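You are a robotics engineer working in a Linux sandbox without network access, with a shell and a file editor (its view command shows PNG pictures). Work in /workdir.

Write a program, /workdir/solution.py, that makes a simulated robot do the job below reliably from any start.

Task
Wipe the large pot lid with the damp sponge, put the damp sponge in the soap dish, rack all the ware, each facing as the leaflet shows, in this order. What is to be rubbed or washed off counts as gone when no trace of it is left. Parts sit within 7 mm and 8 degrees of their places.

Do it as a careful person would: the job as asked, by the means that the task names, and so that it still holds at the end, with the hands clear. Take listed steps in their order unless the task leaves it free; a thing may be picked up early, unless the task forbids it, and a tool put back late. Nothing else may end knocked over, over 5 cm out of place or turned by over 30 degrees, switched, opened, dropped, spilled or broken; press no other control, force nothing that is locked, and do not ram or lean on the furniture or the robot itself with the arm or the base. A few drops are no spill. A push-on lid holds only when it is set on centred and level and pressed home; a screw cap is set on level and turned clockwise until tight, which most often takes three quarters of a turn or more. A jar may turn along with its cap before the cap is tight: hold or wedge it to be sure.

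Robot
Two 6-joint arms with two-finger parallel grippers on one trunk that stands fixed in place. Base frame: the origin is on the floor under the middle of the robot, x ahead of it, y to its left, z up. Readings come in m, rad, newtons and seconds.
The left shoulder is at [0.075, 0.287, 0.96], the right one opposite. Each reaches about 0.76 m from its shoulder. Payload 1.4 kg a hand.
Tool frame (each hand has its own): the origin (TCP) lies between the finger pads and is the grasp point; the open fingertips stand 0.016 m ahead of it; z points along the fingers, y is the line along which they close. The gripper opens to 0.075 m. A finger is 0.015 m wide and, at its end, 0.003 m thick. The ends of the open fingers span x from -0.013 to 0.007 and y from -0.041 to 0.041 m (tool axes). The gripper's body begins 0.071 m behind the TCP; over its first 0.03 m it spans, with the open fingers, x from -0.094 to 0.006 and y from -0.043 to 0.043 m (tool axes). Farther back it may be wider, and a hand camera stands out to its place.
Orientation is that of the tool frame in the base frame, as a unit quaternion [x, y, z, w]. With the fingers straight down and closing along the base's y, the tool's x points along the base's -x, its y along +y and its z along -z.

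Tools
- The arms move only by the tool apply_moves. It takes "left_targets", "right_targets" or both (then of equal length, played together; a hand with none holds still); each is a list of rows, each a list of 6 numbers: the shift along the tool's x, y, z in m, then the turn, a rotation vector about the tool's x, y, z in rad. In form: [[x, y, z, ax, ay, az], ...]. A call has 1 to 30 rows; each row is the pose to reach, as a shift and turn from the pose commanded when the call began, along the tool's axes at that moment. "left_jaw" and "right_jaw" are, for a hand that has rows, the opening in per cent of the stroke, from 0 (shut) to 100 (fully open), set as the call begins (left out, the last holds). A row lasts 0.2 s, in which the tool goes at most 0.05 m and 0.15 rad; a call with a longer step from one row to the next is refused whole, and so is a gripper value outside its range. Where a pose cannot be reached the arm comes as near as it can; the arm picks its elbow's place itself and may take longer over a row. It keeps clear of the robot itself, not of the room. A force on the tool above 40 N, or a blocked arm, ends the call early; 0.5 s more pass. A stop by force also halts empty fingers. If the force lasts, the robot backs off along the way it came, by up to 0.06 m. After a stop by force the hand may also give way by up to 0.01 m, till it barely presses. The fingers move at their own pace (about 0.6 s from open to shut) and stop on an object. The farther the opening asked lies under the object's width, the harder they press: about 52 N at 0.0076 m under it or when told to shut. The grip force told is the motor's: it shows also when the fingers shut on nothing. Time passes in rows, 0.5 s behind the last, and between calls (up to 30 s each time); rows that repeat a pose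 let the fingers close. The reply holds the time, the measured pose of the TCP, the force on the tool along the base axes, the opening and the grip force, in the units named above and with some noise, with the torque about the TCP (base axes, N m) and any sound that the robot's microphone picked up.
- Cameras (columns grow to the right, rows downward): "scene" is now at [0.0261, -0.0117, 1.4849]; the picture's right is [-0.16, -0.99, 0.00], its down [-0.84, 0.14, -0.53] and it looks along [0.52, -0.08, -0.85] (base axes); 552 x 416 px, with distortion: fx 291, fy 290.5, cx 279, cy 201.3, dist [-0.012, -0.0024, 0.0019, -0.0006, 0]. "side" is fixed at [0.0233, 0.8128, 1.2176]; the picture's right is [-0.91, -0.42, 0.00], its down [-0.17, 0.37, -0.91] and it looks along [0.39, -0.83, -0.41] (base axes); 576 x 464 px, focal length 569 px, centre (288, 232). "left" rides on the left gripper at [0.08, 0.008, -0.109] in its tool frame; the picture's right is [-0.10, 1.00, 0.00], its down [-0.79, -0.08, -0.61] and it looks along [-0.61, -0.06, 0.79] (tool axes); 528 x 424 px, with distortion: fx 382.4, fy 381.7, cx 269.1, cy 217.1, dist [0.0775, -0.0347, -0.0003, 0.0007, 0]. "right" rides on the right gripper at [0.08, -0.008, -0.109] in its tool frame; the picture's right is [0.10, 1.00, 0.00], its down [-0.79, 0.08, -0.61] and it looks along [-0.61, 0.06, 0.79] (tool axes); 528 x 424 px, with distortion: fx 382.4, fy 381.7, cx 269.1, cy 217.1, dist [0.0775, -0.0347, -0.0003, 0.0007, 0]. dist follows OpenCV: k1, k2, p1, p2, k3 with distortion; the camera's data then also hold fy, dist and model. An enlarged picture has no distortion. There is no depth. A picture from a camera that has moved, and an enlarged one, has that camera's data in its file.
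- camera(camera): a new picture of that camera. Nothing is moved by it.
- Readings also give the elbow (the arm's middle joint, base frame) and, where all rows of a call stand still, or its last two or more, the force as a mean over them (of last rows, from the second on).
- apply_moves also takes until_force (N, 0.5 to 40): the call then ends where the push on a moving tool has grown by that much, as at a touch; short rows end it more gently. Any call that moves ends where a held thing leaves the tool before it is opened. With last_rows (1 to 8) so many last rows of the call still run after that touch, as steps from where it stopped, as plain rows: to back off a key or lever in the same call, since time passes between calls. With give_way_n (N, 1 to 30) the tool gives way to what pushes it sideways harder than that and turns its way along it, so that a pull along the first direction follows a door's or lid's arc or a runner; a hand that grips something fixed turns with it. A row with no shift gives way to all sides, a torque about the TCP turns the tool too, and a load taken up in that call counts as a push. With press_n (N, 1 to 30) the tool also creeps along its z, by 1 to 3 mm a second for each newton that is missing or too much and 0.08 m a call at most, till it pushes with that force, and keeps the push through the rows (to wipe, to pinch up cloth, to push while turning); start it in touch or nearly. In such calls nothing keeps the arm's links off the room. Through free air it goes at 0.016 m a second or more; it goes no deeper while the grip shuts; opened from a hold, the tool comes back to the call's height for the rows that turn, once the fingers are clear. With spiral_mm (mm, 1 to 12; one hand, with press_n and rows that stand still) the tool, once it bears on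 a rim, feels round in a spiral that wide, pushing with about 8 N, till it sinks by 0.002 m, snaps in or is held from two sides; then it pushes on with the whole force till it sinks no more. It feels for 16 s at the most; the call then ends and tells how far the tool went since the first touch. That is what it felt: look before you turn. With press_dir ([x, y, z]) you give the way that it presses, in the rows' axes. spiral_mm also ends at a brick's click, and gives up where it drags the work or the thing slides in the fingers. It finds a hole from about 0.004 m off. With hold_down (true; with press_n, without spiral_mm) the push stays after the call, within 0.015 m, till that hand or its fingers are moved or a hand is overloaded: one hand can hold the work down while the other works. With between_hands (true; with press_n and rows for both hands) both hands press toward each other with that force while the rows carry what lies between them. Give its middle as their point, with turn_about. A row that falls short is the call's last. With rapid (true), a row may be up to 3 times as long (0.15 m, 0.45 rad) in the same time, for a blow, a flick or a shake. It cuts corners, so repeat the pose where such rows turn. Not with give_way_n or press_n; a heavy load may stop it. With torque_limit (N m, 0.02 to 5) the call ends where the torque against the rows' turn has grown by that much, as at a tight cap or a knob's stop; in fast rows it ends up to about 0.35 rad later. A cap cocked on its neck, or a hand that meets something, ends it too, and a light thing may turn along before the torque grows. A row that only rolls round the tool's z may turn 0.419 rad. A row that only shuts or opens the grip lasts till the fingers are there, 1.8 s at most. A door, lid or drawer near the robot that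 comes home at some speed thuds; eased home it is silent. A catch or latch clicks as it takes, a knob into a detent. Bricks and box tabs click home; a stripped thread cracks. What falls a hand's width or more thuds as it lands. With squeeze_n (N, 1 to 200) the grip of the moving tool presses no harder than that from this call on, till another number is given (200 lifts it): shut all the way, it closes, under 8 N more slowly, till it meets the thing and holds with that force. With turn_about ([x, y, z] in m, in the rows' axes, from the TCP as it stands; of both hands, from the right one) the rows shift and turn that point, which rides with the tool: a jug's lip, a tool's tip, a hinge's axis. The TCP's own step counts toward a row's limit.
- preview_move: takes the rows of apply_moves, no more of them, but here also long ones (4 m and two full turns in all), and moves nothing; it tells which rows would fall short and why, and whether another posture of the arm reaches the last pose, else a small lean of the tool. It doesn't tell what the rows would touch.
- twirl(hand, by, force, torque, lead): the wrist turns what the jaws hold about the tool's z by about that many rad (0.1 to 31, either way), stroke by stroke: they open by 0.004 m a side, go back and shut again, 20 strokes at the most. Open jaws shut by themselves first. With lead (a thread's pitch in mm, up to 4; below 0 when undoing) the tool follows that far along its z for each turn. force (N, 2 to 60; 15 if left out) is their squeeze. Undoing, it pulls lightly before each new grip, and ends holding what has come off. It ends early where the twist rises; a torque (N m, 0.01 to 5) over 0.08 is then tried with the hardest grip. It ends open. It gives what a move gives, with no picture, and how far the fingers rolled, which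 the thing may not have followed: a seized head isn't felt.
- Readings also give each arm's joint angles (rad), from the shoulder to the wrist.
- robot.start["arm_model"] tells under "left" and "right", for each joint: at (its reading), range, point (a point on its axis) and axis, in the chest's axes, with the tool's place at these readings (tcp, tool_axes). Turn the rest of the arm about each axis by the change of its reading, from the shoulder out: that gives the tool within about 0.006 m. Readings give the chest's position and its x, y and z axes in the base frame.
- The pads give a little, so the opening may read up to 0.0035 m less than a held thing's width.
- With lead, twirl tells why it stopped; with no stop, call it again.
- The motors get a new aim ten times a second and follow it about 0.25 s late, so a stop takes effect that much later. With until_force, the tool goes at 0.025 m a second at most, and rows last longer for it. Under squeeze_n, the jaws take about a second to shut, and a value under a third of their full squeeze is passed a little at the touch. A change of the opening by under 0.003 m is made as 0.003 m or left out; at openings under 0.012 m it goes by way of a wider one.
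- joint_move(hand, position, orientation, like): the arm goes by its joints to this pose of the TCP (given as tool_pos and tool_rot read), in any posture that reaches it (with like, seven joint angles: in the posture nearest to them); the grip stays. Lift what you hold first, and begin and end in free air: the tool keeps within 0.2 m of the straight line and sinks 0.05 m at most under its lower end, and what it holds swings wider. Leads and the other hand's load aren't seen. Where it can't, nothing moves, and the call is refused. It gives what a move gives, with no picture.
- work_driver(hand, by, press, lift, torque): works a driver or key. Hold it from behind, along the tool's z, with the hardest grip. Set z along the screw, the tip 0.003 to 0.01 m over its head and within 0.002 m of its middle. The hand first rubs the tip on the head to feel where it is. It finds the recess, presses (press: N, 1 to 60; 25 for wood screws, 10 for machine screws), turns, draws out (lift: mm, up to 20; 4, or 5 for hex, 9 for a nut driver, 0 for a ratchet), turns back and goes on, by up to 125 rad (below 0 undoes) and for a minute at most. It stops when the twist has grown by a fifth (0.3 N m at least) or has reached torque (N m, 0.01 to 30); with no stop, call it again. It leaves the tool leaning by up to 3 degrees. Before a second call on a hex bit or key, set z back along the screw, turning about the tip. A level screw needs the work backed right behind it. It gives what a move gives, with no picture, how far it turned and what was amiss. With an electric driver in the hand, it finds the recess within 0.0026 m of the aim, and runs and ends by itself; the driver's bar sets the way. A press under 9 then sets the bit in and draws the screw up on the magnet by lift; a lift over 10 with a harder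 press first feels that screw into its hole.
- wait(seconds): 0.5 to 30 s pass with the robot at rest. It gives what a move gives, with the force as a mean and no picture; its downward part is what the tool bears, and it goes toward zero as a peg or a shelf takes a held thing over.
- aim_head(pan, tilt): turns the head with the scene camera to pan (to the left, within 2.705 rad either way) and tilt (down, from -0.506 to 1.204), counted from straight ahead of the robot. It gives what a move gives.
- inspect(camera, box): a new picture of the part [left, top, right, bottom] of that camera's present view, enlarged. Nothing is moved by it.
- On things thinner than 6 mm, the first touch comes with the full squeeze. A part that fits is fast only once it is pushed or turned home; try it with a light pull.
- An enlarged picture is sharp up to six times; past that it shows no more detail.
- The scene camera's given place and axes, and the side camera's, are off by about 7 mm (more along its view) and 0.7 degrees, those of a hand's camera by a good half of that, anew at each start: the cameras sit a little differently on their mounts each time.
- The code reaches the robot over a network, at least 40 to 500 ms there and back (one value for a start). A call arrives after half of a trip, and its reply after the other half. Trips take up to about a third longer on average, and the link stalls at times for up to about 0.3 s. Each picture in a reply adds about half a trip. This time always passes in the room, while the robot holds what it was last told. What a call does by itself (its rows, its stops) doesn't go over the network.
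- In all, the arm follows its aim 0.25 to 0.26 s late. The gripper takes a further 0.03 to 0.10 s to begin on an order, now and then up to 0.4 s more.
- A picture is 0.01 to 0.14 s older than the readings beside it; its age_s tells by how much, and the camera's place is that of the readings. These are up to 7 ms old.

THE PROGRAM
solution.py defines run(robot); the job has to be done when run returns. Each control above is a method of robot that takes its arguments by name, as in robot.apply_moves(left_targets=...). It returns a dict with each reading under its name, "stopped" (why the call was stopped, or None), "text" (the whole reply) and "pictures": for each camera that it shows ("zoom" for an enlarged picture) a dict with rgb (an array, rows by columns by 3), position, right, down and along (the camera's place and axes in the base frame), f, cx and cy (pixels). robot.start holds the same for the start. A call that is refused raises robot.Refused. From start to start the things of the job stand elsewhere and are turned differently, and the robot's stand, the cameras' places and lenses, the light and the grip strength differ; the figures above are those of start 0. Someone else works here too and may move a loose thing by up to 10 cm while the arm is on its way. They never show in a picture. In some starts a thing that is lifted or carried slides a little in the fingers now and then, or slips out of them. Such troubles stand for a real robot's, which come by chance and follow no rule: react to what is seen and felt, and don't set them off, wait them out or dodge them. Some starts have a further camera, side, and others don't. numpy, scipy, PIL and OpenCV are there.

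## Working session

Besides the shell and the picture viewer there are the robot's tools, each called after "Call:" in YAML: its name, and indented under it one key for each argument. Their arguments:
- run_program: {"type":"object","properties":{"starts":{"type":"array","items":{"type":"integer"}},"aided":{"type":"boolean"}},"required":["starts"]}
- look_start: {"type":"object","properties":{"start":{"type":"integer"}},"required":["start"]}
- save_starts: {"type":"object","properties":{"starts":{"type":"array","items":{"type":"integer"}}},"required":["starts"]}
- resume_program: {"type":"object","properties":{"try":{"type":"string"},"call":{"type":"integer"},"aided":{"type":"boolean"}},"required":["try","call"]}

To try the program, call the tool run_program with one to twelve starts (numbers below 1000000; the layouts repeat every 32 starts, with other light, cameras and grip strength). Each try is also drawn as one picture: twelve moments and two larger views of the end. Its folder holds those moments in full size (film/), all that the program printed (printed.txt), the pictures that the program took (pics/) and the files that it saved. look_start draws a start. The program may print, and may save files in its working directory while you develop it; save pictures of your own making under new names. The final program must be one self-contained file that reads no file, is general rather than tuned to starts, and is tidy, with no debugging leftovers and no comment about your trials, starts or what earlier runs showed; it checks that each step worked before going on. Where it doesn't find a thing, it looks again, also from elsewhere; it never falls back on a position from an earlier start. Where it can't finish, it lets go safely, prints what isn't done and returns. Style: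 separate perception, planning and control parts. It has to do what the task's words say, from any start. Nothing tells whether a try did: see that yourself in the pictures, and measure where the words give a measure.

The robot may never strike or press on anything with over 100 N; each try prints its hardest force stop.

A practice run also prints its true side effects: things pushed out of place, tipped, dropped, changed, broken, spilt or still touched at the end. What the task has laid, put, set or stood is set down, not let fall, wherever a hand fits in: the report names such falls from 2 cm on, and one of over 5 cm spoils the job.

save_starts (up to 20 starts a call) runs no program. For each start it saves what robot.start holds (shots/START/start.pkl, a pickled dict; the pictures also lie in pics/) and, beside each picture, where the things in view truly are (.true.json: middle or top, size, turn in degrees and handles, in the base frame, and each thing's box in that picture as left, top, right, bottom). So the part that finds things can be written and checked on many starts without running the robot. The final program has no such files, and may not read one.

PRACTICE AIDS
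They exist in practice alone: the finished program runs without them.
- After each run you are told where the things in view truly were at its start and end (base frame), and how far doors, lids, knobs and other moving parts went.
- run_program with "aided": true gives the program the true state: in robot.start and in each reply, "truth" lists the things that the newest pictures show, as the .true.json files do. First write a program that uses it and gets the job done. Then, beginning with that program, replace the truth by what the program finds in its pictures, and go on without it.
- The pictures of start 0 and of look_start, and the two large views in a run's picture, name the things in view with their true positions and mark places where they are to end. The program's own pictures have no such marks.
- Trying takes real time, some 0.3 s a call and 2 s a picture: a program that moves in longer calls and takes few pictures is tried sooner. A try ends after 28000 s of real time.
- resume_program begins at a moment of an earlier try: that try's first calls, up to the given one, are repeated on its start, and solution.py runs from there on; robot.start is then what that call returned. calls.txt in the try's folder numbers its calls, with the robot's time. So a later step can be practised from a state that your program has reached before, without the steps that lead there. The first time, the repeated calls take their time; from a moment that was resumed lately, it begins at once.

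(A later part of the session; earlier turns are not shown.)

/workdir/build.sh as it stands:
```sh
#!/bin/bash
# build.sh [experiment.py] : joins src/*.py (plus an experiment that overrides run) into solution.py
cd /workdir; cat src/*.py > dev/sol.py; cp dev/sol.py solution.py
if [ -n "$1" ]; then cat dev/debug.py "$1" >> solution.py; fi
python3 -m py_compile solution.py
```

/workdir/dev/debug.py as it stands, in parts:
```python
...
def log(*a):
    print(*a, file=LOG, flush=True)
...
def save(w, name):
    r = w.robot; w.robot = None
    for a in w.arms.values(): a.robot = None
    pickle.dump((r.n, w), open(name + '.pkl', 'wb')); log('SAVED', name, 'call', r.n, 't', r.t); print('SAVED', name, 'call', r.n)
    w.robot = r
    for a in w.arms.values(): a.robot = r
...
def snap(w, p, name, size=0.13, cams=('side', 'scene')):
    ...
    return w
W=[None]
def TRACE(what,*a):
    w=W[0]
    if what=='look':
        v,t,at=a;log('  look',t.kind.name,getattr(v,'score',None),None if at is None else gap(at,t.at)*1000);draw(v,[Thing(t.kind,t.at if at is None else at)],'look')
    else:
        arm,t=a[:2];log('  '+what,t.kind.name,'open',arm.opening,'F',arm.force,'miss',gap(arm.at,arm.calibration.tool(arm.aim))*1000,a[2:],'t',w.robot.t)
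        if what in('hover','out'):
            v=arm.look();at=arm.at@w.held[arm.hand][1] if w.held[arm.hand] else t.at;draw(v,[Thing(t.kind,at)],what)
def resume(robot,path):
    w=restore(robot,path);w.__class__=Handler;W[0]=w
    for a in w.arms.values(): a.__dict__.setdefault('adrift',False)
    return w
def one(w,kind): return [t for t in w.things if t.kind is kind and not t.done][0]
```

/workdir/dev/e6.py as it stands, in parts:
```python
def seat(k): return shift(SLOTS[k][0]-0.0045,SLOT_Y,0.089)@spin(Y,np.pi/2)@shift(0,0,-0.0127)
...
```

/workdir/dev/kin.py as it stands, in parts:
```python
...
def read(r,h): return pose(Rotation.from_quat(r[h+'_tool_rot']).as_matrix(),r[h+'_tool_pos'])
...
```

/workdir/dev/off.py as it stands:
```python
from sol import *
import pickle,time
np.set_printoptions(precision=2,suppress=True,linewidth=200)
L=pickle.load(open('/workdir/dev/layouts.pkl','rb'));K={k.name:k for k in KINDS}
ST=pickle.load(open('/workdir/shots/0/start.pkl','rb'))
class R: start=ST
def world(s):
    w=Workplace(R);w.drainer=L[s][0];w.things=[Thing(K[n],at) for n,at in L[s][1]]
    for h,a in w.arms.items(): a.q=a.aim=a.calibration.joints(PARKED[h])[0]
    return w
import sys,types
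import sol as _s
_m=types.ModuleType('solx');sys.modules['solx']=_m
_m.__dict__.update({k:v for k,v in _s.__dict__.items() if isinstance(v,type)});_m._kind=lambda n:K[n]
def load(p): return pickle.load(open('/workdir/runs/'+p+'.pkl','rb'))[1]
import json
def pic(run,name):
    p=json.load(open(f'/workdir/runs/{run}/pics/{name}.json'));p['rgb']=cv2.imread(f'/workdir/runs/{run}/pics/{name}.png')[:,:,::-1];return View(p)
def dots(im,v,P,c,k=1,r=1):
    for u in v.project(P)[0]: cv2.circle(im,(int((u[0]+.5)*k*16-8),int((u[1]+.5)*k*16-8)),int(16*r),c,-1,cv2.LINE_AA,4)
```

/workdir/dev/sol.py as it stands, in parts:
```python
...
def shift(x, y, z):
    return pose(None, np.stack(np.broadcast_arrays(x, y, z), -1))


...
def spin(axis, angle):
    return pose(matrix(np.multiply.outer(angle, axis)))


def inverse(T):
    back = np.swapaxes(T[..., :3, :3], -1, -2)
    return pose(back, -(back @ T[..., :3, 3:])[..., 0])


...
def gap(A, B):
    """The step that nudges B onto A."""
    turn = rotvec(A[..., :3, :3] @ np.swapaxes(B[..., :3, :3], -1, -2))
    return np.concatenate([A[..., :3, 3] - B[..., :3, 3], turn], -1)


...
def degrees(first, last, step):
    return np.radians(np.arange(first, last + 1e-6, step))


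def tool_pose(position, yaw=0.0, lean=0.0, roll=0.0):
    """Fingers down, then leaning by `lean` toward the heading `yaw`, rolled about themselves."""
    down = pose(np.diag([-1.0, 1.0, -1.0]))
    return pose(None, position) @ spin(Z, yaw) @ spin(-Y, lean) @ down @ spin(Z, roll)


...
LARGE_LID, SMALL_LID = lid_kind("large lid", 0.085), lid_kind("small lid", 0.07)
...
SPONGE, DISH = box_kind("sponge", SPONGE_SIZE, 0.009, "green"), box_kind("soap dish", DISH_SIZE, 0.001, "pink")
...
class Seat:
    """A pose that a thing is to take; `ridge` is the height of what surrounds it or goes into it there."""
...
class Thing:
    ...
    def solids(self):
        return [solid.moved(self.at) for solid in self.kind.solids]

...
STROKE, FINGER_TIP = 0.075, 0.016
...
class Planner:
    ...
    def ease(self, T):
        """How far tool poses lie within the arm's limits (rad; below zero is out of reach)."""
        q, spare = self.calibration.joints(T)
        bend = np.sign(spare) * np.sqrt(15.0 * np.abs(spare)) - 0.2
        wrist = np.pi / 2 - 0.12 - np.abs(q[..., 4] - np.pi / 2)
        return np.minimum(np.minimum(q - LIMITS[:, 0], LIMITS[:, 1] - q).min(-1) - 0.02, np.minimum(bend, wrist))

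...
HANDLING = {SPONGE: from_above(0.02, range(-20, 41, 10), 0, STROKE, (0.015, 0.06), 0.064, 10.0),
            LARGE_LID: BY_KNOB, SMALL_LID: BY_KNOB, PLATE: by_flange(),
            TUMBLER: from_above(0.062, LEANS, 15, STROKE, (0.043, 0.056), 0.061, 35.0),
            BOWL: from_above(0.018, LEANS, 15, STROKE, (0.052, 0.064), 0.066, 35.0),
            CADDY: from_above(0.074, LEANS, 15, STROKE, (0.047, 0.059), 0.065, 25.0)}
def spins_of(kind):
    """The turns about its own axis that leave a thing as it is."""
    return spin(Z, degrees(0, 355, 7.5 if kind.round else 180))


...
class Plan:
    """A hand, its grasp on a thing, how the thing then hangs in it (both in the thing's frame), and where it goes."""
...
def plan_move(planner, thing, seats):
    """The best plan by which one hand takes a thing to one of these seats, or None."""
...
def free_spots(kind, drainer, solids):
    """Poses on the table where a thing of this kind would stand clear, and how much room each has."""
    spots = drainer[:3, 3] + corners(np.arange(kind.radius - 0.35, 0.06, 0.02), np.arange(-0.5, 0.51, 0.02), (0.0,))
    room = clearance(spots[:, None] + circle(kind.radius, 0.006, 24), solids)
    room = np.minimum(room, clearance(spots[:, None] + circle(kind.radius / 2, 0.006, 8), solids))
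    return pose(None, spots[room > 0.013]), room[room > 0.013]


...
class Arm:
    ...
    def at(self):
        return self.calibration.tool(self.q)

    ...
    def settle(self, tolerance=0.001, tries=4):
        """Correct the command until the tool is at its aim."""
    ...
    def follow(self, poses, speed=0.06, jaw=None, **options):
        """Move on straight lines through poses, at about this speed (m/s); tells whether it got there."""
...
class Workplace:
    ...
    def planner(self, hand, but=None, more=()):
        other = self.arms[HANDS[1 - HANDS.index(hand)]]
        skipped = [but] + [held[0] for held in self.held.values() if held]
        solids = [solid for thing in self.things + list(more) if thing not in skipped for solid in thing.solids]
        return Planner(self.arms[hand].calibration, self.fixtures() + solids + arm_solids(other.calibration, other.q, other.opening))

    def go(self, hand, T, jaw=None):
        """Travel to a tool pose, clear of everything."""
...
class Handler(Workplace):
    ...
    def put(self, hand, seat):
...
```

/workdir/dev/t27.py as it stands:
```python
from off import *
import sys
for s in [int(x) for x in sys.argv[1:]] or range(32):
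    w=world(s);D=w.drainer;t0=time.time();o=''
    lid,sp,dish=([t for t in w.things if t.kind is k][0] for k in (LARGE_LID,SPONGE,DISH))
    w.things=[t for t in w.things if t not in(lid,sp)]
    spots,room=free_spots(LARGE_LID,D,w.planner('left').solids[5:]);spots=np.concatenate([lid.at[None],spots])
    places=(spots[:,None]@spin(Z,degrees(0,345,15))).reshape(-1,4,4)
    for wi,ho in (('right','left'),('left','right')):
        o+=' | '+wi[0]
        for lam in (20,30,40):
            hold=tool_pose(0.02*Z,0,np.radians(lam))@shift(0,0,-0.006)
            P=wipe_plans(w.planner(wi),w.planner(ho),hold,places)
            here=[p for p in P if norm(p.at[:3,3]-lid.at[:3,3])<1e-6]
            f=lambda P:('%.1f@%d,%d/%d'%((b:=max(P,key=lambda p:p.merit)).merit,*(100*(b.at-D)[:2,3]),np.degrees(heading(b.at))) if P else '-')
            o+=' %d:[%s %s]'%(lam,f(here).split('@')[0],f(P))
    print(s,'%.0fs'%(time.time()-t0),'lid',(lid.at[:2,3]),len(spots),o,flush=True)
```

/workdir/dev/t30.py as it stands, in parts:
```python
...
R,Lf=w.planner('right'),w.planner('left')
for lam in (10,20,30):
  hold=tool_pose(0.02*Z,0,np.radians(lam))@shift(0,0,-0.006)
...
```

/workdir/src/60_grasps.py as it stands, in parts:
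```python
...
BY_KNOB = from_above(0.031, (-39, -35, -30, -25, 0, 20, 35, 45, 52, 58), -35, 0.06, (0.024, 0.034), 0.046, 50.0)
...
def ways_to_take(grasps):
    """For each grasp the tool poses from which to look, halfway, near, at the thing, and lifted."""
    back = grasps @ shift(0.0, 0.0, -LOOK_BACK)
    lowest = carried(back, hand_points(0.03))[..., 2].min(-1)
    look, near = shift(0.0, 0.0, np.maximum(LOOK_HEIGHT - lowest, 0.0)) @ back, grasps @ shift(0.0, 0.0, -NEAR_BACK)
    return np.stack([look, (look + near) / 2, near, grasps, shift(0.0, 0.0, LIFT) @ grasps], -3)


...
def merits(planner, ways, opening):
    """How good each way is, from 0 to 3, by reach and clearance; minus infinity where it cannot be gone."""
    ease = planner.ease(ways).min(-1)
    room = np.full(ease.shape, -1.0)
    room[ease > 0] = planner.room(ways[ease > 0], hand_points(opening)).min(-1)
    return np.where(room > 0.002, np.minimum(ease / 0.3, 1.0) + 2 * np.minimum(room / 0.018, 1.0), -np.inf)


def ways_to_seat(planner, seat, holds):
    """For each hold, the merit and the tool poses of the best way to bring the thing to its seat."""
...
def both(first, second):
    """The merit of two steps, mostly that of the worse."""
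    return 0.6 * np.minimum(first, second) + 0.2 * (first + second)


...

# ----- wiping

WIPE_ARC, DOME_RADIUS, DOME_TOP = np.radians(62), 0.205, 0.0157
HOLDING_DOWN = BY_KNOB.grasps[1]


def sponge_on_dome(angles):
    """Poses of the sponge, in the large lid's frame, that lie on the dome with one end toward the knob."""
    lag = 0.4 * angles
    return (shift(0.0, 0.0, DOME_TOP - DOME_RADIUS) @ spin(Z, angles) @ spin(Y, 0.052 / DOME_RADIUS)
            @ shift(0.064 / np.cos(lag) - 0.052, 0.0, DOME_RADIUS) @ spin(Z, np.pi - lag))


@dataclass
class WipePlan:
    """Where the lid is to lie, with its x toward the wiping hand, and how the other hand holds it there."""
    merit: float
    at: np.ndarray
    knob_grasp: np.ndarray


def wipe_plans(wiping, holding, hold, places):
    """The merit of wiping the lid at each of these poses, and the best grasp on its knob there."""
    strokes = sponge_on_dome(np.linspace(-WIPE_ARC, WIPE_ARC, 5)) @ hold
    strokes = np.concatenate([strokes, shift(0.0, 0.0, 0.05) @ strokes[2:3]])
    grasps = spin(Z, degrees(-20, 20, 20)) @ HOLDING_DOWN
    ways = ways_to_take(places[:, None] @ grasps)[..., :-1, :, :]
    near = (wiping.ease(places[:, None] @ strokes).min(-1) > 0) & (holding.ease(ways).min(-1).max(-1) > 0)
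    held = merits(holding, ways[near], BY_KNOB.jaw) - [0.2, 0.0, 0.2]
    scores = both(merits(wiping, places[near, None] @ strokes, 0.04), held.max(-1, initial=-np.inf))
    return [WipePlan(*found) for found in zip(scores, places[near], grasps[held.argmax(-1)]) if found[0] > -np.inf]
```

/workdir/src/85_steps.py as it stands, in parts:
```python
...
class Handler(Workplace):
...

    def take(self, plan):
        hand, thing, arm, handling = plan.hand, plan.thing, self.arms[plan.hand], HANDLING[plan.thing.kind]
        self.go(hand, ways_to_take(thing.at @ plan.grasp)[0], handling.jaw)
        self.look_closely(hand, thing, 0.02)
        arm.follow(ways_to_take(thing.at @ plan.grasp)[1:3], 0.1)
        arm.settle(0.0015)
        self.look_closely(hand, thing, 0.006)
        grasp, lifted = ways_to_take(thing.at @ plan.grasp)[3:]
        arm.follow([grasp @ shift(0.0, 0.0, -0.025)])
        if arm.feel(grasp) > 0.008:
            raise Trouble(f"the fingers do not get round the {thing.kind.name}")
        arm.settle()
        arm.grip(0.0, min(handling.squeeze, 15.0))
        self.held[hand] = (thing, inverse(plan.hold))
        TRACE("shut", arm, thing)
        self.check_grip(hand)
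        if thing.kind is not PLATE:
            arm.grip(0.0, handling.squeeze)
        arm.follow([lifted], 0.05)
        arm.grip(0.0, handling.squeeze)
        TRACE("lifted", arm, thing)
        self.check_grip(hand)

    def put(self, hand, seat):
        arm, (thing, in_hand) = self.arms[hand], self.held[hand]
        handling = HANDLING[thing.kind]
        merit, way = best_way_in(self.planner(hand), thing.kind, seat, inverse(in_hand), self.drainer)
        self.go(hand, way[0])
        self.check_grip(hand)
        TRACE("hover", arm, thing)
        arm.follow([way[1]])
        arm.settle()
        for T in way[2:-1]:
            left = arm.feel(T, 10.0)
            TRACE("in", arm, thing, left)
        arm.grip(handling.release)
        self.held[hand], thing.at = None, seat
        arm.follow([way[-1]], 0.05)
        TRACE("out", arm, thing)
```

```bash
cd /workdir && python3 - <<'P'
s=open('src/60_grasps.py').read()
i=s.index("# ----- wiping")
s=s[:i]+'''# ----- wiping

WIPE_ARC, WIPE_SWING, DOME_RADIUS, DOME_TOP = np.radians(22), np.radians(36), 0.205, 0.0157
HOLDING_DOWN = BY_KNOB.grasps[1]


def sponge_on_dome(angles):
    """Poses of the sponge, in the large lid's frame, that lie on the dome with one end toward the knob."""
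    return (shift(0.0, 0.0, DOME_TOP - DOME_RADIUS) @ spin(Z, angles) @ spin(Y, 0.052 / DOME_RADIUS)
            @ shift(0.012, 0.0, DOME_RADIUS) @ spin(Z, np.pi))


@dataclass
class WipePlan:
    """Where the lid is to lie, with its x toward the wiping hand, and how the other hand holds it there."""
    merit: float
    at: np.ndarray
    knob_grasp: np.ndarray


def wipe_plans(wiping, holding, hold, places):
    """The merit of wiping the lid at each of these poses, and the best grasp on its knob there."""
    strokes = sponge_on_dome(np.linspace(-WIPE_ARC, WIPE_ARC, 3)) @ hold
    strokes = np.concatenate([strokes, shift(0.0, 0.0, 0.05) @ strokes[1:2]])
    grasps = spin(Z, degrees(-20, 20, 10)) @ HOLDING_DOWN
    swung = places[:, None, None] @ spin(Z, np.array([-WIPE_SWING, WIPE_SWING])) @ grasps[:, None]
    ways = np.concatenate([ways_to_take(places[:, None] @ grasps)[..., :-1, :, :], swung], 2)
    near = (wiping.ease(places[:, None] @ strokes).min(-1) > 0) & (holding.ease(ways).min(-1).max(-1) > 0)
    held = merits(holding, ways[near], BY_KNOB.jaw) - [0.3, 0.1, 0.0, 0.1, 0.3]
    scores = both(merits(wiping, places[near, None] @ strokes, 0.04), held.max(-1, initial=-np.inf))
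    return [WipePlan(*found) for found in zip(scores, places[near], grasps[held.argmax(-1)]) if found[0] > -np.inf]


'''
open('src/60_grasps.py','w').write(s)
s=open('src/85_steps.py').read()
s=s.replace("""        merit, way = best_way_in(self.planner(hand), thing.kind, seat, inverse(in_hand), self.drainer)
""","""        (merit,), (way,) = ways_to_seat(self.planner(hand), seat, inverse(in_hand)[None])
""").replace("self.held[hand], thing.at = None, seat","self.held[hand], thing.at = None, seat.at")
s=s.replace("    def take(self, plan):","    def take(self, plan, lift=True):").replace("""        arm.follow([lifted], 0.05)
""","""        if not lift:
            return
        arm.follow([lifted], 0.05)
""")
open('src/85_steps.py','w').write(s)
s=open('dev/t27.py').read().replace("(20,30,40)","(10,20,30)")
open('dev/t27.py','w').write(s)
P
./build.sh; cd dev; python3 t27.py
```

```text
0 1s lid [0.43 0.21] 55  | r 10:[1.1 3.0@-26,34/-105] 20:[1.4 3.0@-26,34/-105] 30:[1.3 3.0@-26,34/-105] | l 10:[- -] 20:[- -] 30:[- -]
1 1s lid [0.5  0.34] 88  | r 10:[- 2.3@-26,24/-120] 20:[- 2.7@-26,24/-105] 30:[- 2.7@-26,24/-105] | l 10:[- -] 20:[- -] 30:[- -]
2 1s lid [0.4  0.33] 76  | r 10:[- 2.6@-26,24/-120] 20:[- 2.9@-26,26/-105] 30:[- 2.9@-26,24/-90] | l 10:[- -] 20:[- -] 30:[- -]
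3 1s lid [0.42 0.42] 114  | r 10:[- -] 20:[- -] 30:[- 1.5@-26,28/-105] | l 10:[- -] 20:[- -] 30:[- -]
4 2s lid [0.39 0.19] 63  | r 10:[1.8 3.0@-24,36/-105] 20:[1.7 3.0@-26,42/-90] 30:[1.7 3.0@-26,42/-90] | l 10:[- -] 20:[- -] 30:[- -]
5 1s lid [0.48 0.29] 41  | r 10:[- 2.9@-26,26/-105] 20:[- 2.9@-26,26/-105] 30:[- 2.9@-26,26/-105] | l 10:[- -] 20:[- -] 30:[- -]
6 0s lid [0.43 0.41] 60  | r 10:[- -] 20:[- 0.8@-26,24/-120] 30:[- 0.8@-26,24/-120] | l 10:[- -] 20:[- -] 30:[- -]
7 1s lid [0.42 0.37] 94  | r 10:[- 3.0@-26,22/-105] 20:[- 3.0@-24,22/-105] 30:[- 3.0@-26,28/-90] | l 10:[- -] 20:[- -] 30:[- -]
8 1s lid [0.37 0.31] 87  | r 10:[- 3.0@-24,26/-105] 20:[- 3.0@-26,32/-90] 30:[2.7 3.0@-26,32/-90] | l 10:[- -] 20:[- -] 30:[- -]
9 2s lid [0.39 0.31] 125  | r 10:[- 2.9@-26,32/-90] 20:[- 3.0@-26,32/-90] 30:[- 3.0@-26,32/-90] | l 10:[- -] 20:[- -] 30:[- -]
10 1s lid [0.44 0.26] 114  | r 10:[- 3.0@-26,30/-105] 20:[0.8 3.0@-26,30/-105] 30:[0.9 3.0@-26,30/-105] | l 10:[- -] 20:[- -] 30:[- -]
11 1s lid [0.42 0.36] 89  | r 10:[- 2.5@-26,26/-120] 20:[- 2.9@-26,26/-105] 30:[- 2.9@-26,26/-105] | l 10:[- -] 20:[- -] 30:[- -]
12 0s lid [0.46 0.33] 46  | r 10:[- 2.1@-26,22/-120] 20:[- 2.5@-26,22/-105] 30:[- 2.5@-26,22/-105] | l 10:[- -] 20:[- -] 30:[- -]
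13 1s lid [0.4  0.33] 117  | r 10:[- 2.9@-26,28/-90] 20:[- 3.0@-26,32/-90] 30:[- 3.0@-26,32/-90] | l 10:[- -] 20:[- -] 30:[- -]
14 1s lid [0.46 0.27] 69  | r 10:[- 2.9@-26,30/-105] 20:[- 2.9@-26,36/-105] 30:[- 2.9@-26,36/-105] | l 10:[- -] 20:[- -] 30:[- -]
15 1s lid [0.41 0.38] 76  | r 10:[- 2.4@-26,24/-105] 20:[- 2.5@-26,24/-90] 30:[- 2.7@-26,32/-105] | l 10:[- -] 20:[- -] 30:[- -]
16 0s lid [0.46 0.27] 60  | r 10:[- 2.3@-26,30/-120] 20:[- 2.4@-26,32/-105] 30:[- 2.4@-26,32/-105] | l 10:[- -] 20:[- -] 30:[- -]
17 1s lid [0.43 0.29] 84  | r 10:[- 2.9@-26,24/-105] 20:[- 2.9@-26,24/-105] 30:[- 2.9@-26,24/-105] | l 10:[- -] 20:[- -] 30:[- -]
18 1s lid [0.42 0.35] 65  | r 10:[- 1.9@-26,24/-105] 20:[- 2.1@-26,24/-105] 30:[- 2.4@-26,32/-105] | l 10:[- -] 20:[- -] 30:[- -]
19 2s lid [0.42 0.31] 110  | r 10:[- 3.0@-26,32/-90] 20:[- 3.0@-26,32/-90] 30:[- 3.0@-26,32/-90] | l 10:[- -] 20:[- -] 30:[- -]
20 1s lid [0.39 0.42] 61  | r 10:[- 2.0@-26,24/-105] 20:[- 2.2@-26,24/-105] 30:[- 2.5@-26,24/-90] | l 10:[- -] 20:[- -] 30:[- -]
21 0s lid [0.45 0.38] 56  | r 10:[- 1.3@-26,20/-120] 20:[- 2.2@-26,22/-120] 30:[- 2.2@-26,24/-105] | l 10:[- -] 20:[- -] 30:[- -]
22 1s lid [0.4 0.4] 115  | r 10:[- 2.9@-26,28/-105] 20:[- 2.9@-26,28/-90] 30:[- 3.0@-26,32/-90] | l 10:[- -] 20:[- -] 30:[- -]
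23 1s lid [0.4  0.44] 88  | r 10:[- 2.7@-26,20/-105] 20:[- 2.7@-26,24/-105] 30:[- 2.7@-26,24/-105] | l 10:[- -] 20:[- -] 30:[- -]
24 1s lid [0.45 0.34] 74  | r 10:[- 2.8@-26,26/-105] 20:[- 2.9@-26,28/-105] 30:[- 2.9@-26,28/-105] | l 10:[- -] 20:[- -] 30:[- -]
25 1s lid [0.43 0.32] 76  | r 10:[- 3.0@-26,26/-105] 20:[- 3.0@-26,26/-105] 30:[- 3.0@-26,26/-105] | l 10:[- -] 20:[- -] 30:[- -]
26 1s lid [0.41 0.29] 97  | r 10:[- 3.0@-26,26/-105] 20:[- 3.0@-26,26/-105] 30:[2.2 3.0@-26,26/-105] | l 10:[- -] 20:[- -] 30:[- -]
27 1s lid [0.41 0.39] 89  | r 10:[- 1.5@-26,22/-90] 20:[- 1.8@-26,24/-90] 30:[- 1.8@-26,24/-90] | l 10:[- -] 20:[- -] 30:[- -]
28 2s lid [0.38 0.2 ] 87  | r 10:[2.2 3.0@-22,36/-105] 20:[1.8 3.0@-22,36/-105] 30:[1.8 3.0@-20,36/-105] | l 10:[- -] 20:[- -] 30:[- -]
29 1s lid [0.49 0.31] 110  | r 10:[- 2.8@-26,26/-105] 20:[- 2.8@-26,26/-105] 30:[- 2.8@-26,26/-105] | l 10:[- -] 20:[- -] 30:[- -]
30 1s lid [0.43 0.35] 94  | r 10:[- 2.9@-26,26/-105] 20:[- 2.9@-26,26/-105] 30:[- 2.9@-26,26/-105] | l 10:[- -] 20:[- -] 30:[- -]
31 1s lid [0.44 0.25] 35  | r 10:[- 2.8@-26,30/-105] 20:[1.1 2.8@-26,30/-105] 30:[1.1 2.8@-26,30/-105] | l 10:[- -] 20:[- -] 30:[- -]
```

```bash
cd /workdir && python3 - <<'P'
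s=open('dev/debug.py').read()
s=s.replace("'t',w.robot.t)","'t',w.robot.t,'wall %.0f'%(time.time()-T0))").replace("W=[None]","W=[None];T0=time.time()")
open('dev/debug.py','w').write(s)
P
cat > dev/e8.py <<'P'
def run(robot):
    w=resume(robot,'015_start0/calibrated');R,L=w.arms['right'],w.arms['left'];D=w.drainer
    sp,lid,dish=one(w,SPONGE),one(w,LARGE_LID),one(w,DISH)
    g=HANDLING[SPONGE].grasps[4];gs=spins_of(SPONGE)@g;m=merits(w.planner('right',sp),ways_to_take(sp.at@gs),STROKE);log(m)
    w.take(Plan(0,'right',sp,gs[m.argmax()],g));w.go('right',tool_pose((0.35,-0.15,0.18),0.6,0.4))
    spots,room=free_spots(LARGE_LID,D,w.planner('left',lid).solids[5:])
    places=(spots[:,None]@spin(Z,degrees(0,345,15))).reshape(-1,4,4)
    wp=max(wipe_plans(w.planner('right',lid),w.planner('left',lid),g,places),key=lambda p:p.merit);log(wp)
    lid.at=shift(*lid.at[:3,3])@spin(Z,np.radians(135))
    seat=Seat(LARGE_LID,wp.at,0.0,False);plan=plan_move(w.planner('left',lid),lid,[seat]);log(plan)
    w.take(plan);w.put('left',seat)
    w.take(Plan(0,'left',lid,wp.knob_grasp,wp.knob_grasp),False)
    S=lambda a,dz:shift(0,0,dz)@lid.at@sponge_on_dome(np.array(a))@g
    w.held['left']=None
    w.go('right',S(0,0.05));R.follow([S(0,0.008)]);R.settle();p=lid.at[:3,3]+[0,0,0.02]
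    snap(w,p,'pre',0.12,('side','scene','left'));w.wp=wp;w.g=g;save(w,'wipe')
    R.follow([S(0,-0.006)]*2,0.02);log(R.force,gap(R.at,S(0,0))*1000,'wall',time.time()-T0)
    for i in range(2):
        R.follow(list(S(degrees(0,22,11),-0.006))+list(S(-degrees(-11,22,11),-0.006))+list(S(degrees(-11,0,11),-0.006)),0.08);log(R.force,gap(R.at,S(0,0))*1000,'wall',time.time()-T0,w.robot.t)
        R.follow([S(0,0.03)@shift(0,0,-0.08)],0.1);snap(w,p,'w%d'%i,0.12,('side','scene','left'));R.follow([S(0,0.02),S(0,-0.006)],0.1)
P
./build.sh dev/e8.py
```

```text
(no output)
```

Call:
resume_program:
  try: "015_start0"
  call: 58

```text
start 0: the program ran to its end; ended at 230 s after 73 calls; force stops 0; side effects: drainer lid large is still touched; drainer sponge is still touched; picture: runs/024_start0/film.png
truly, at the start (base frame, m): 
truly, at the end (base frame, m): 
SAVED wipe call 118
```

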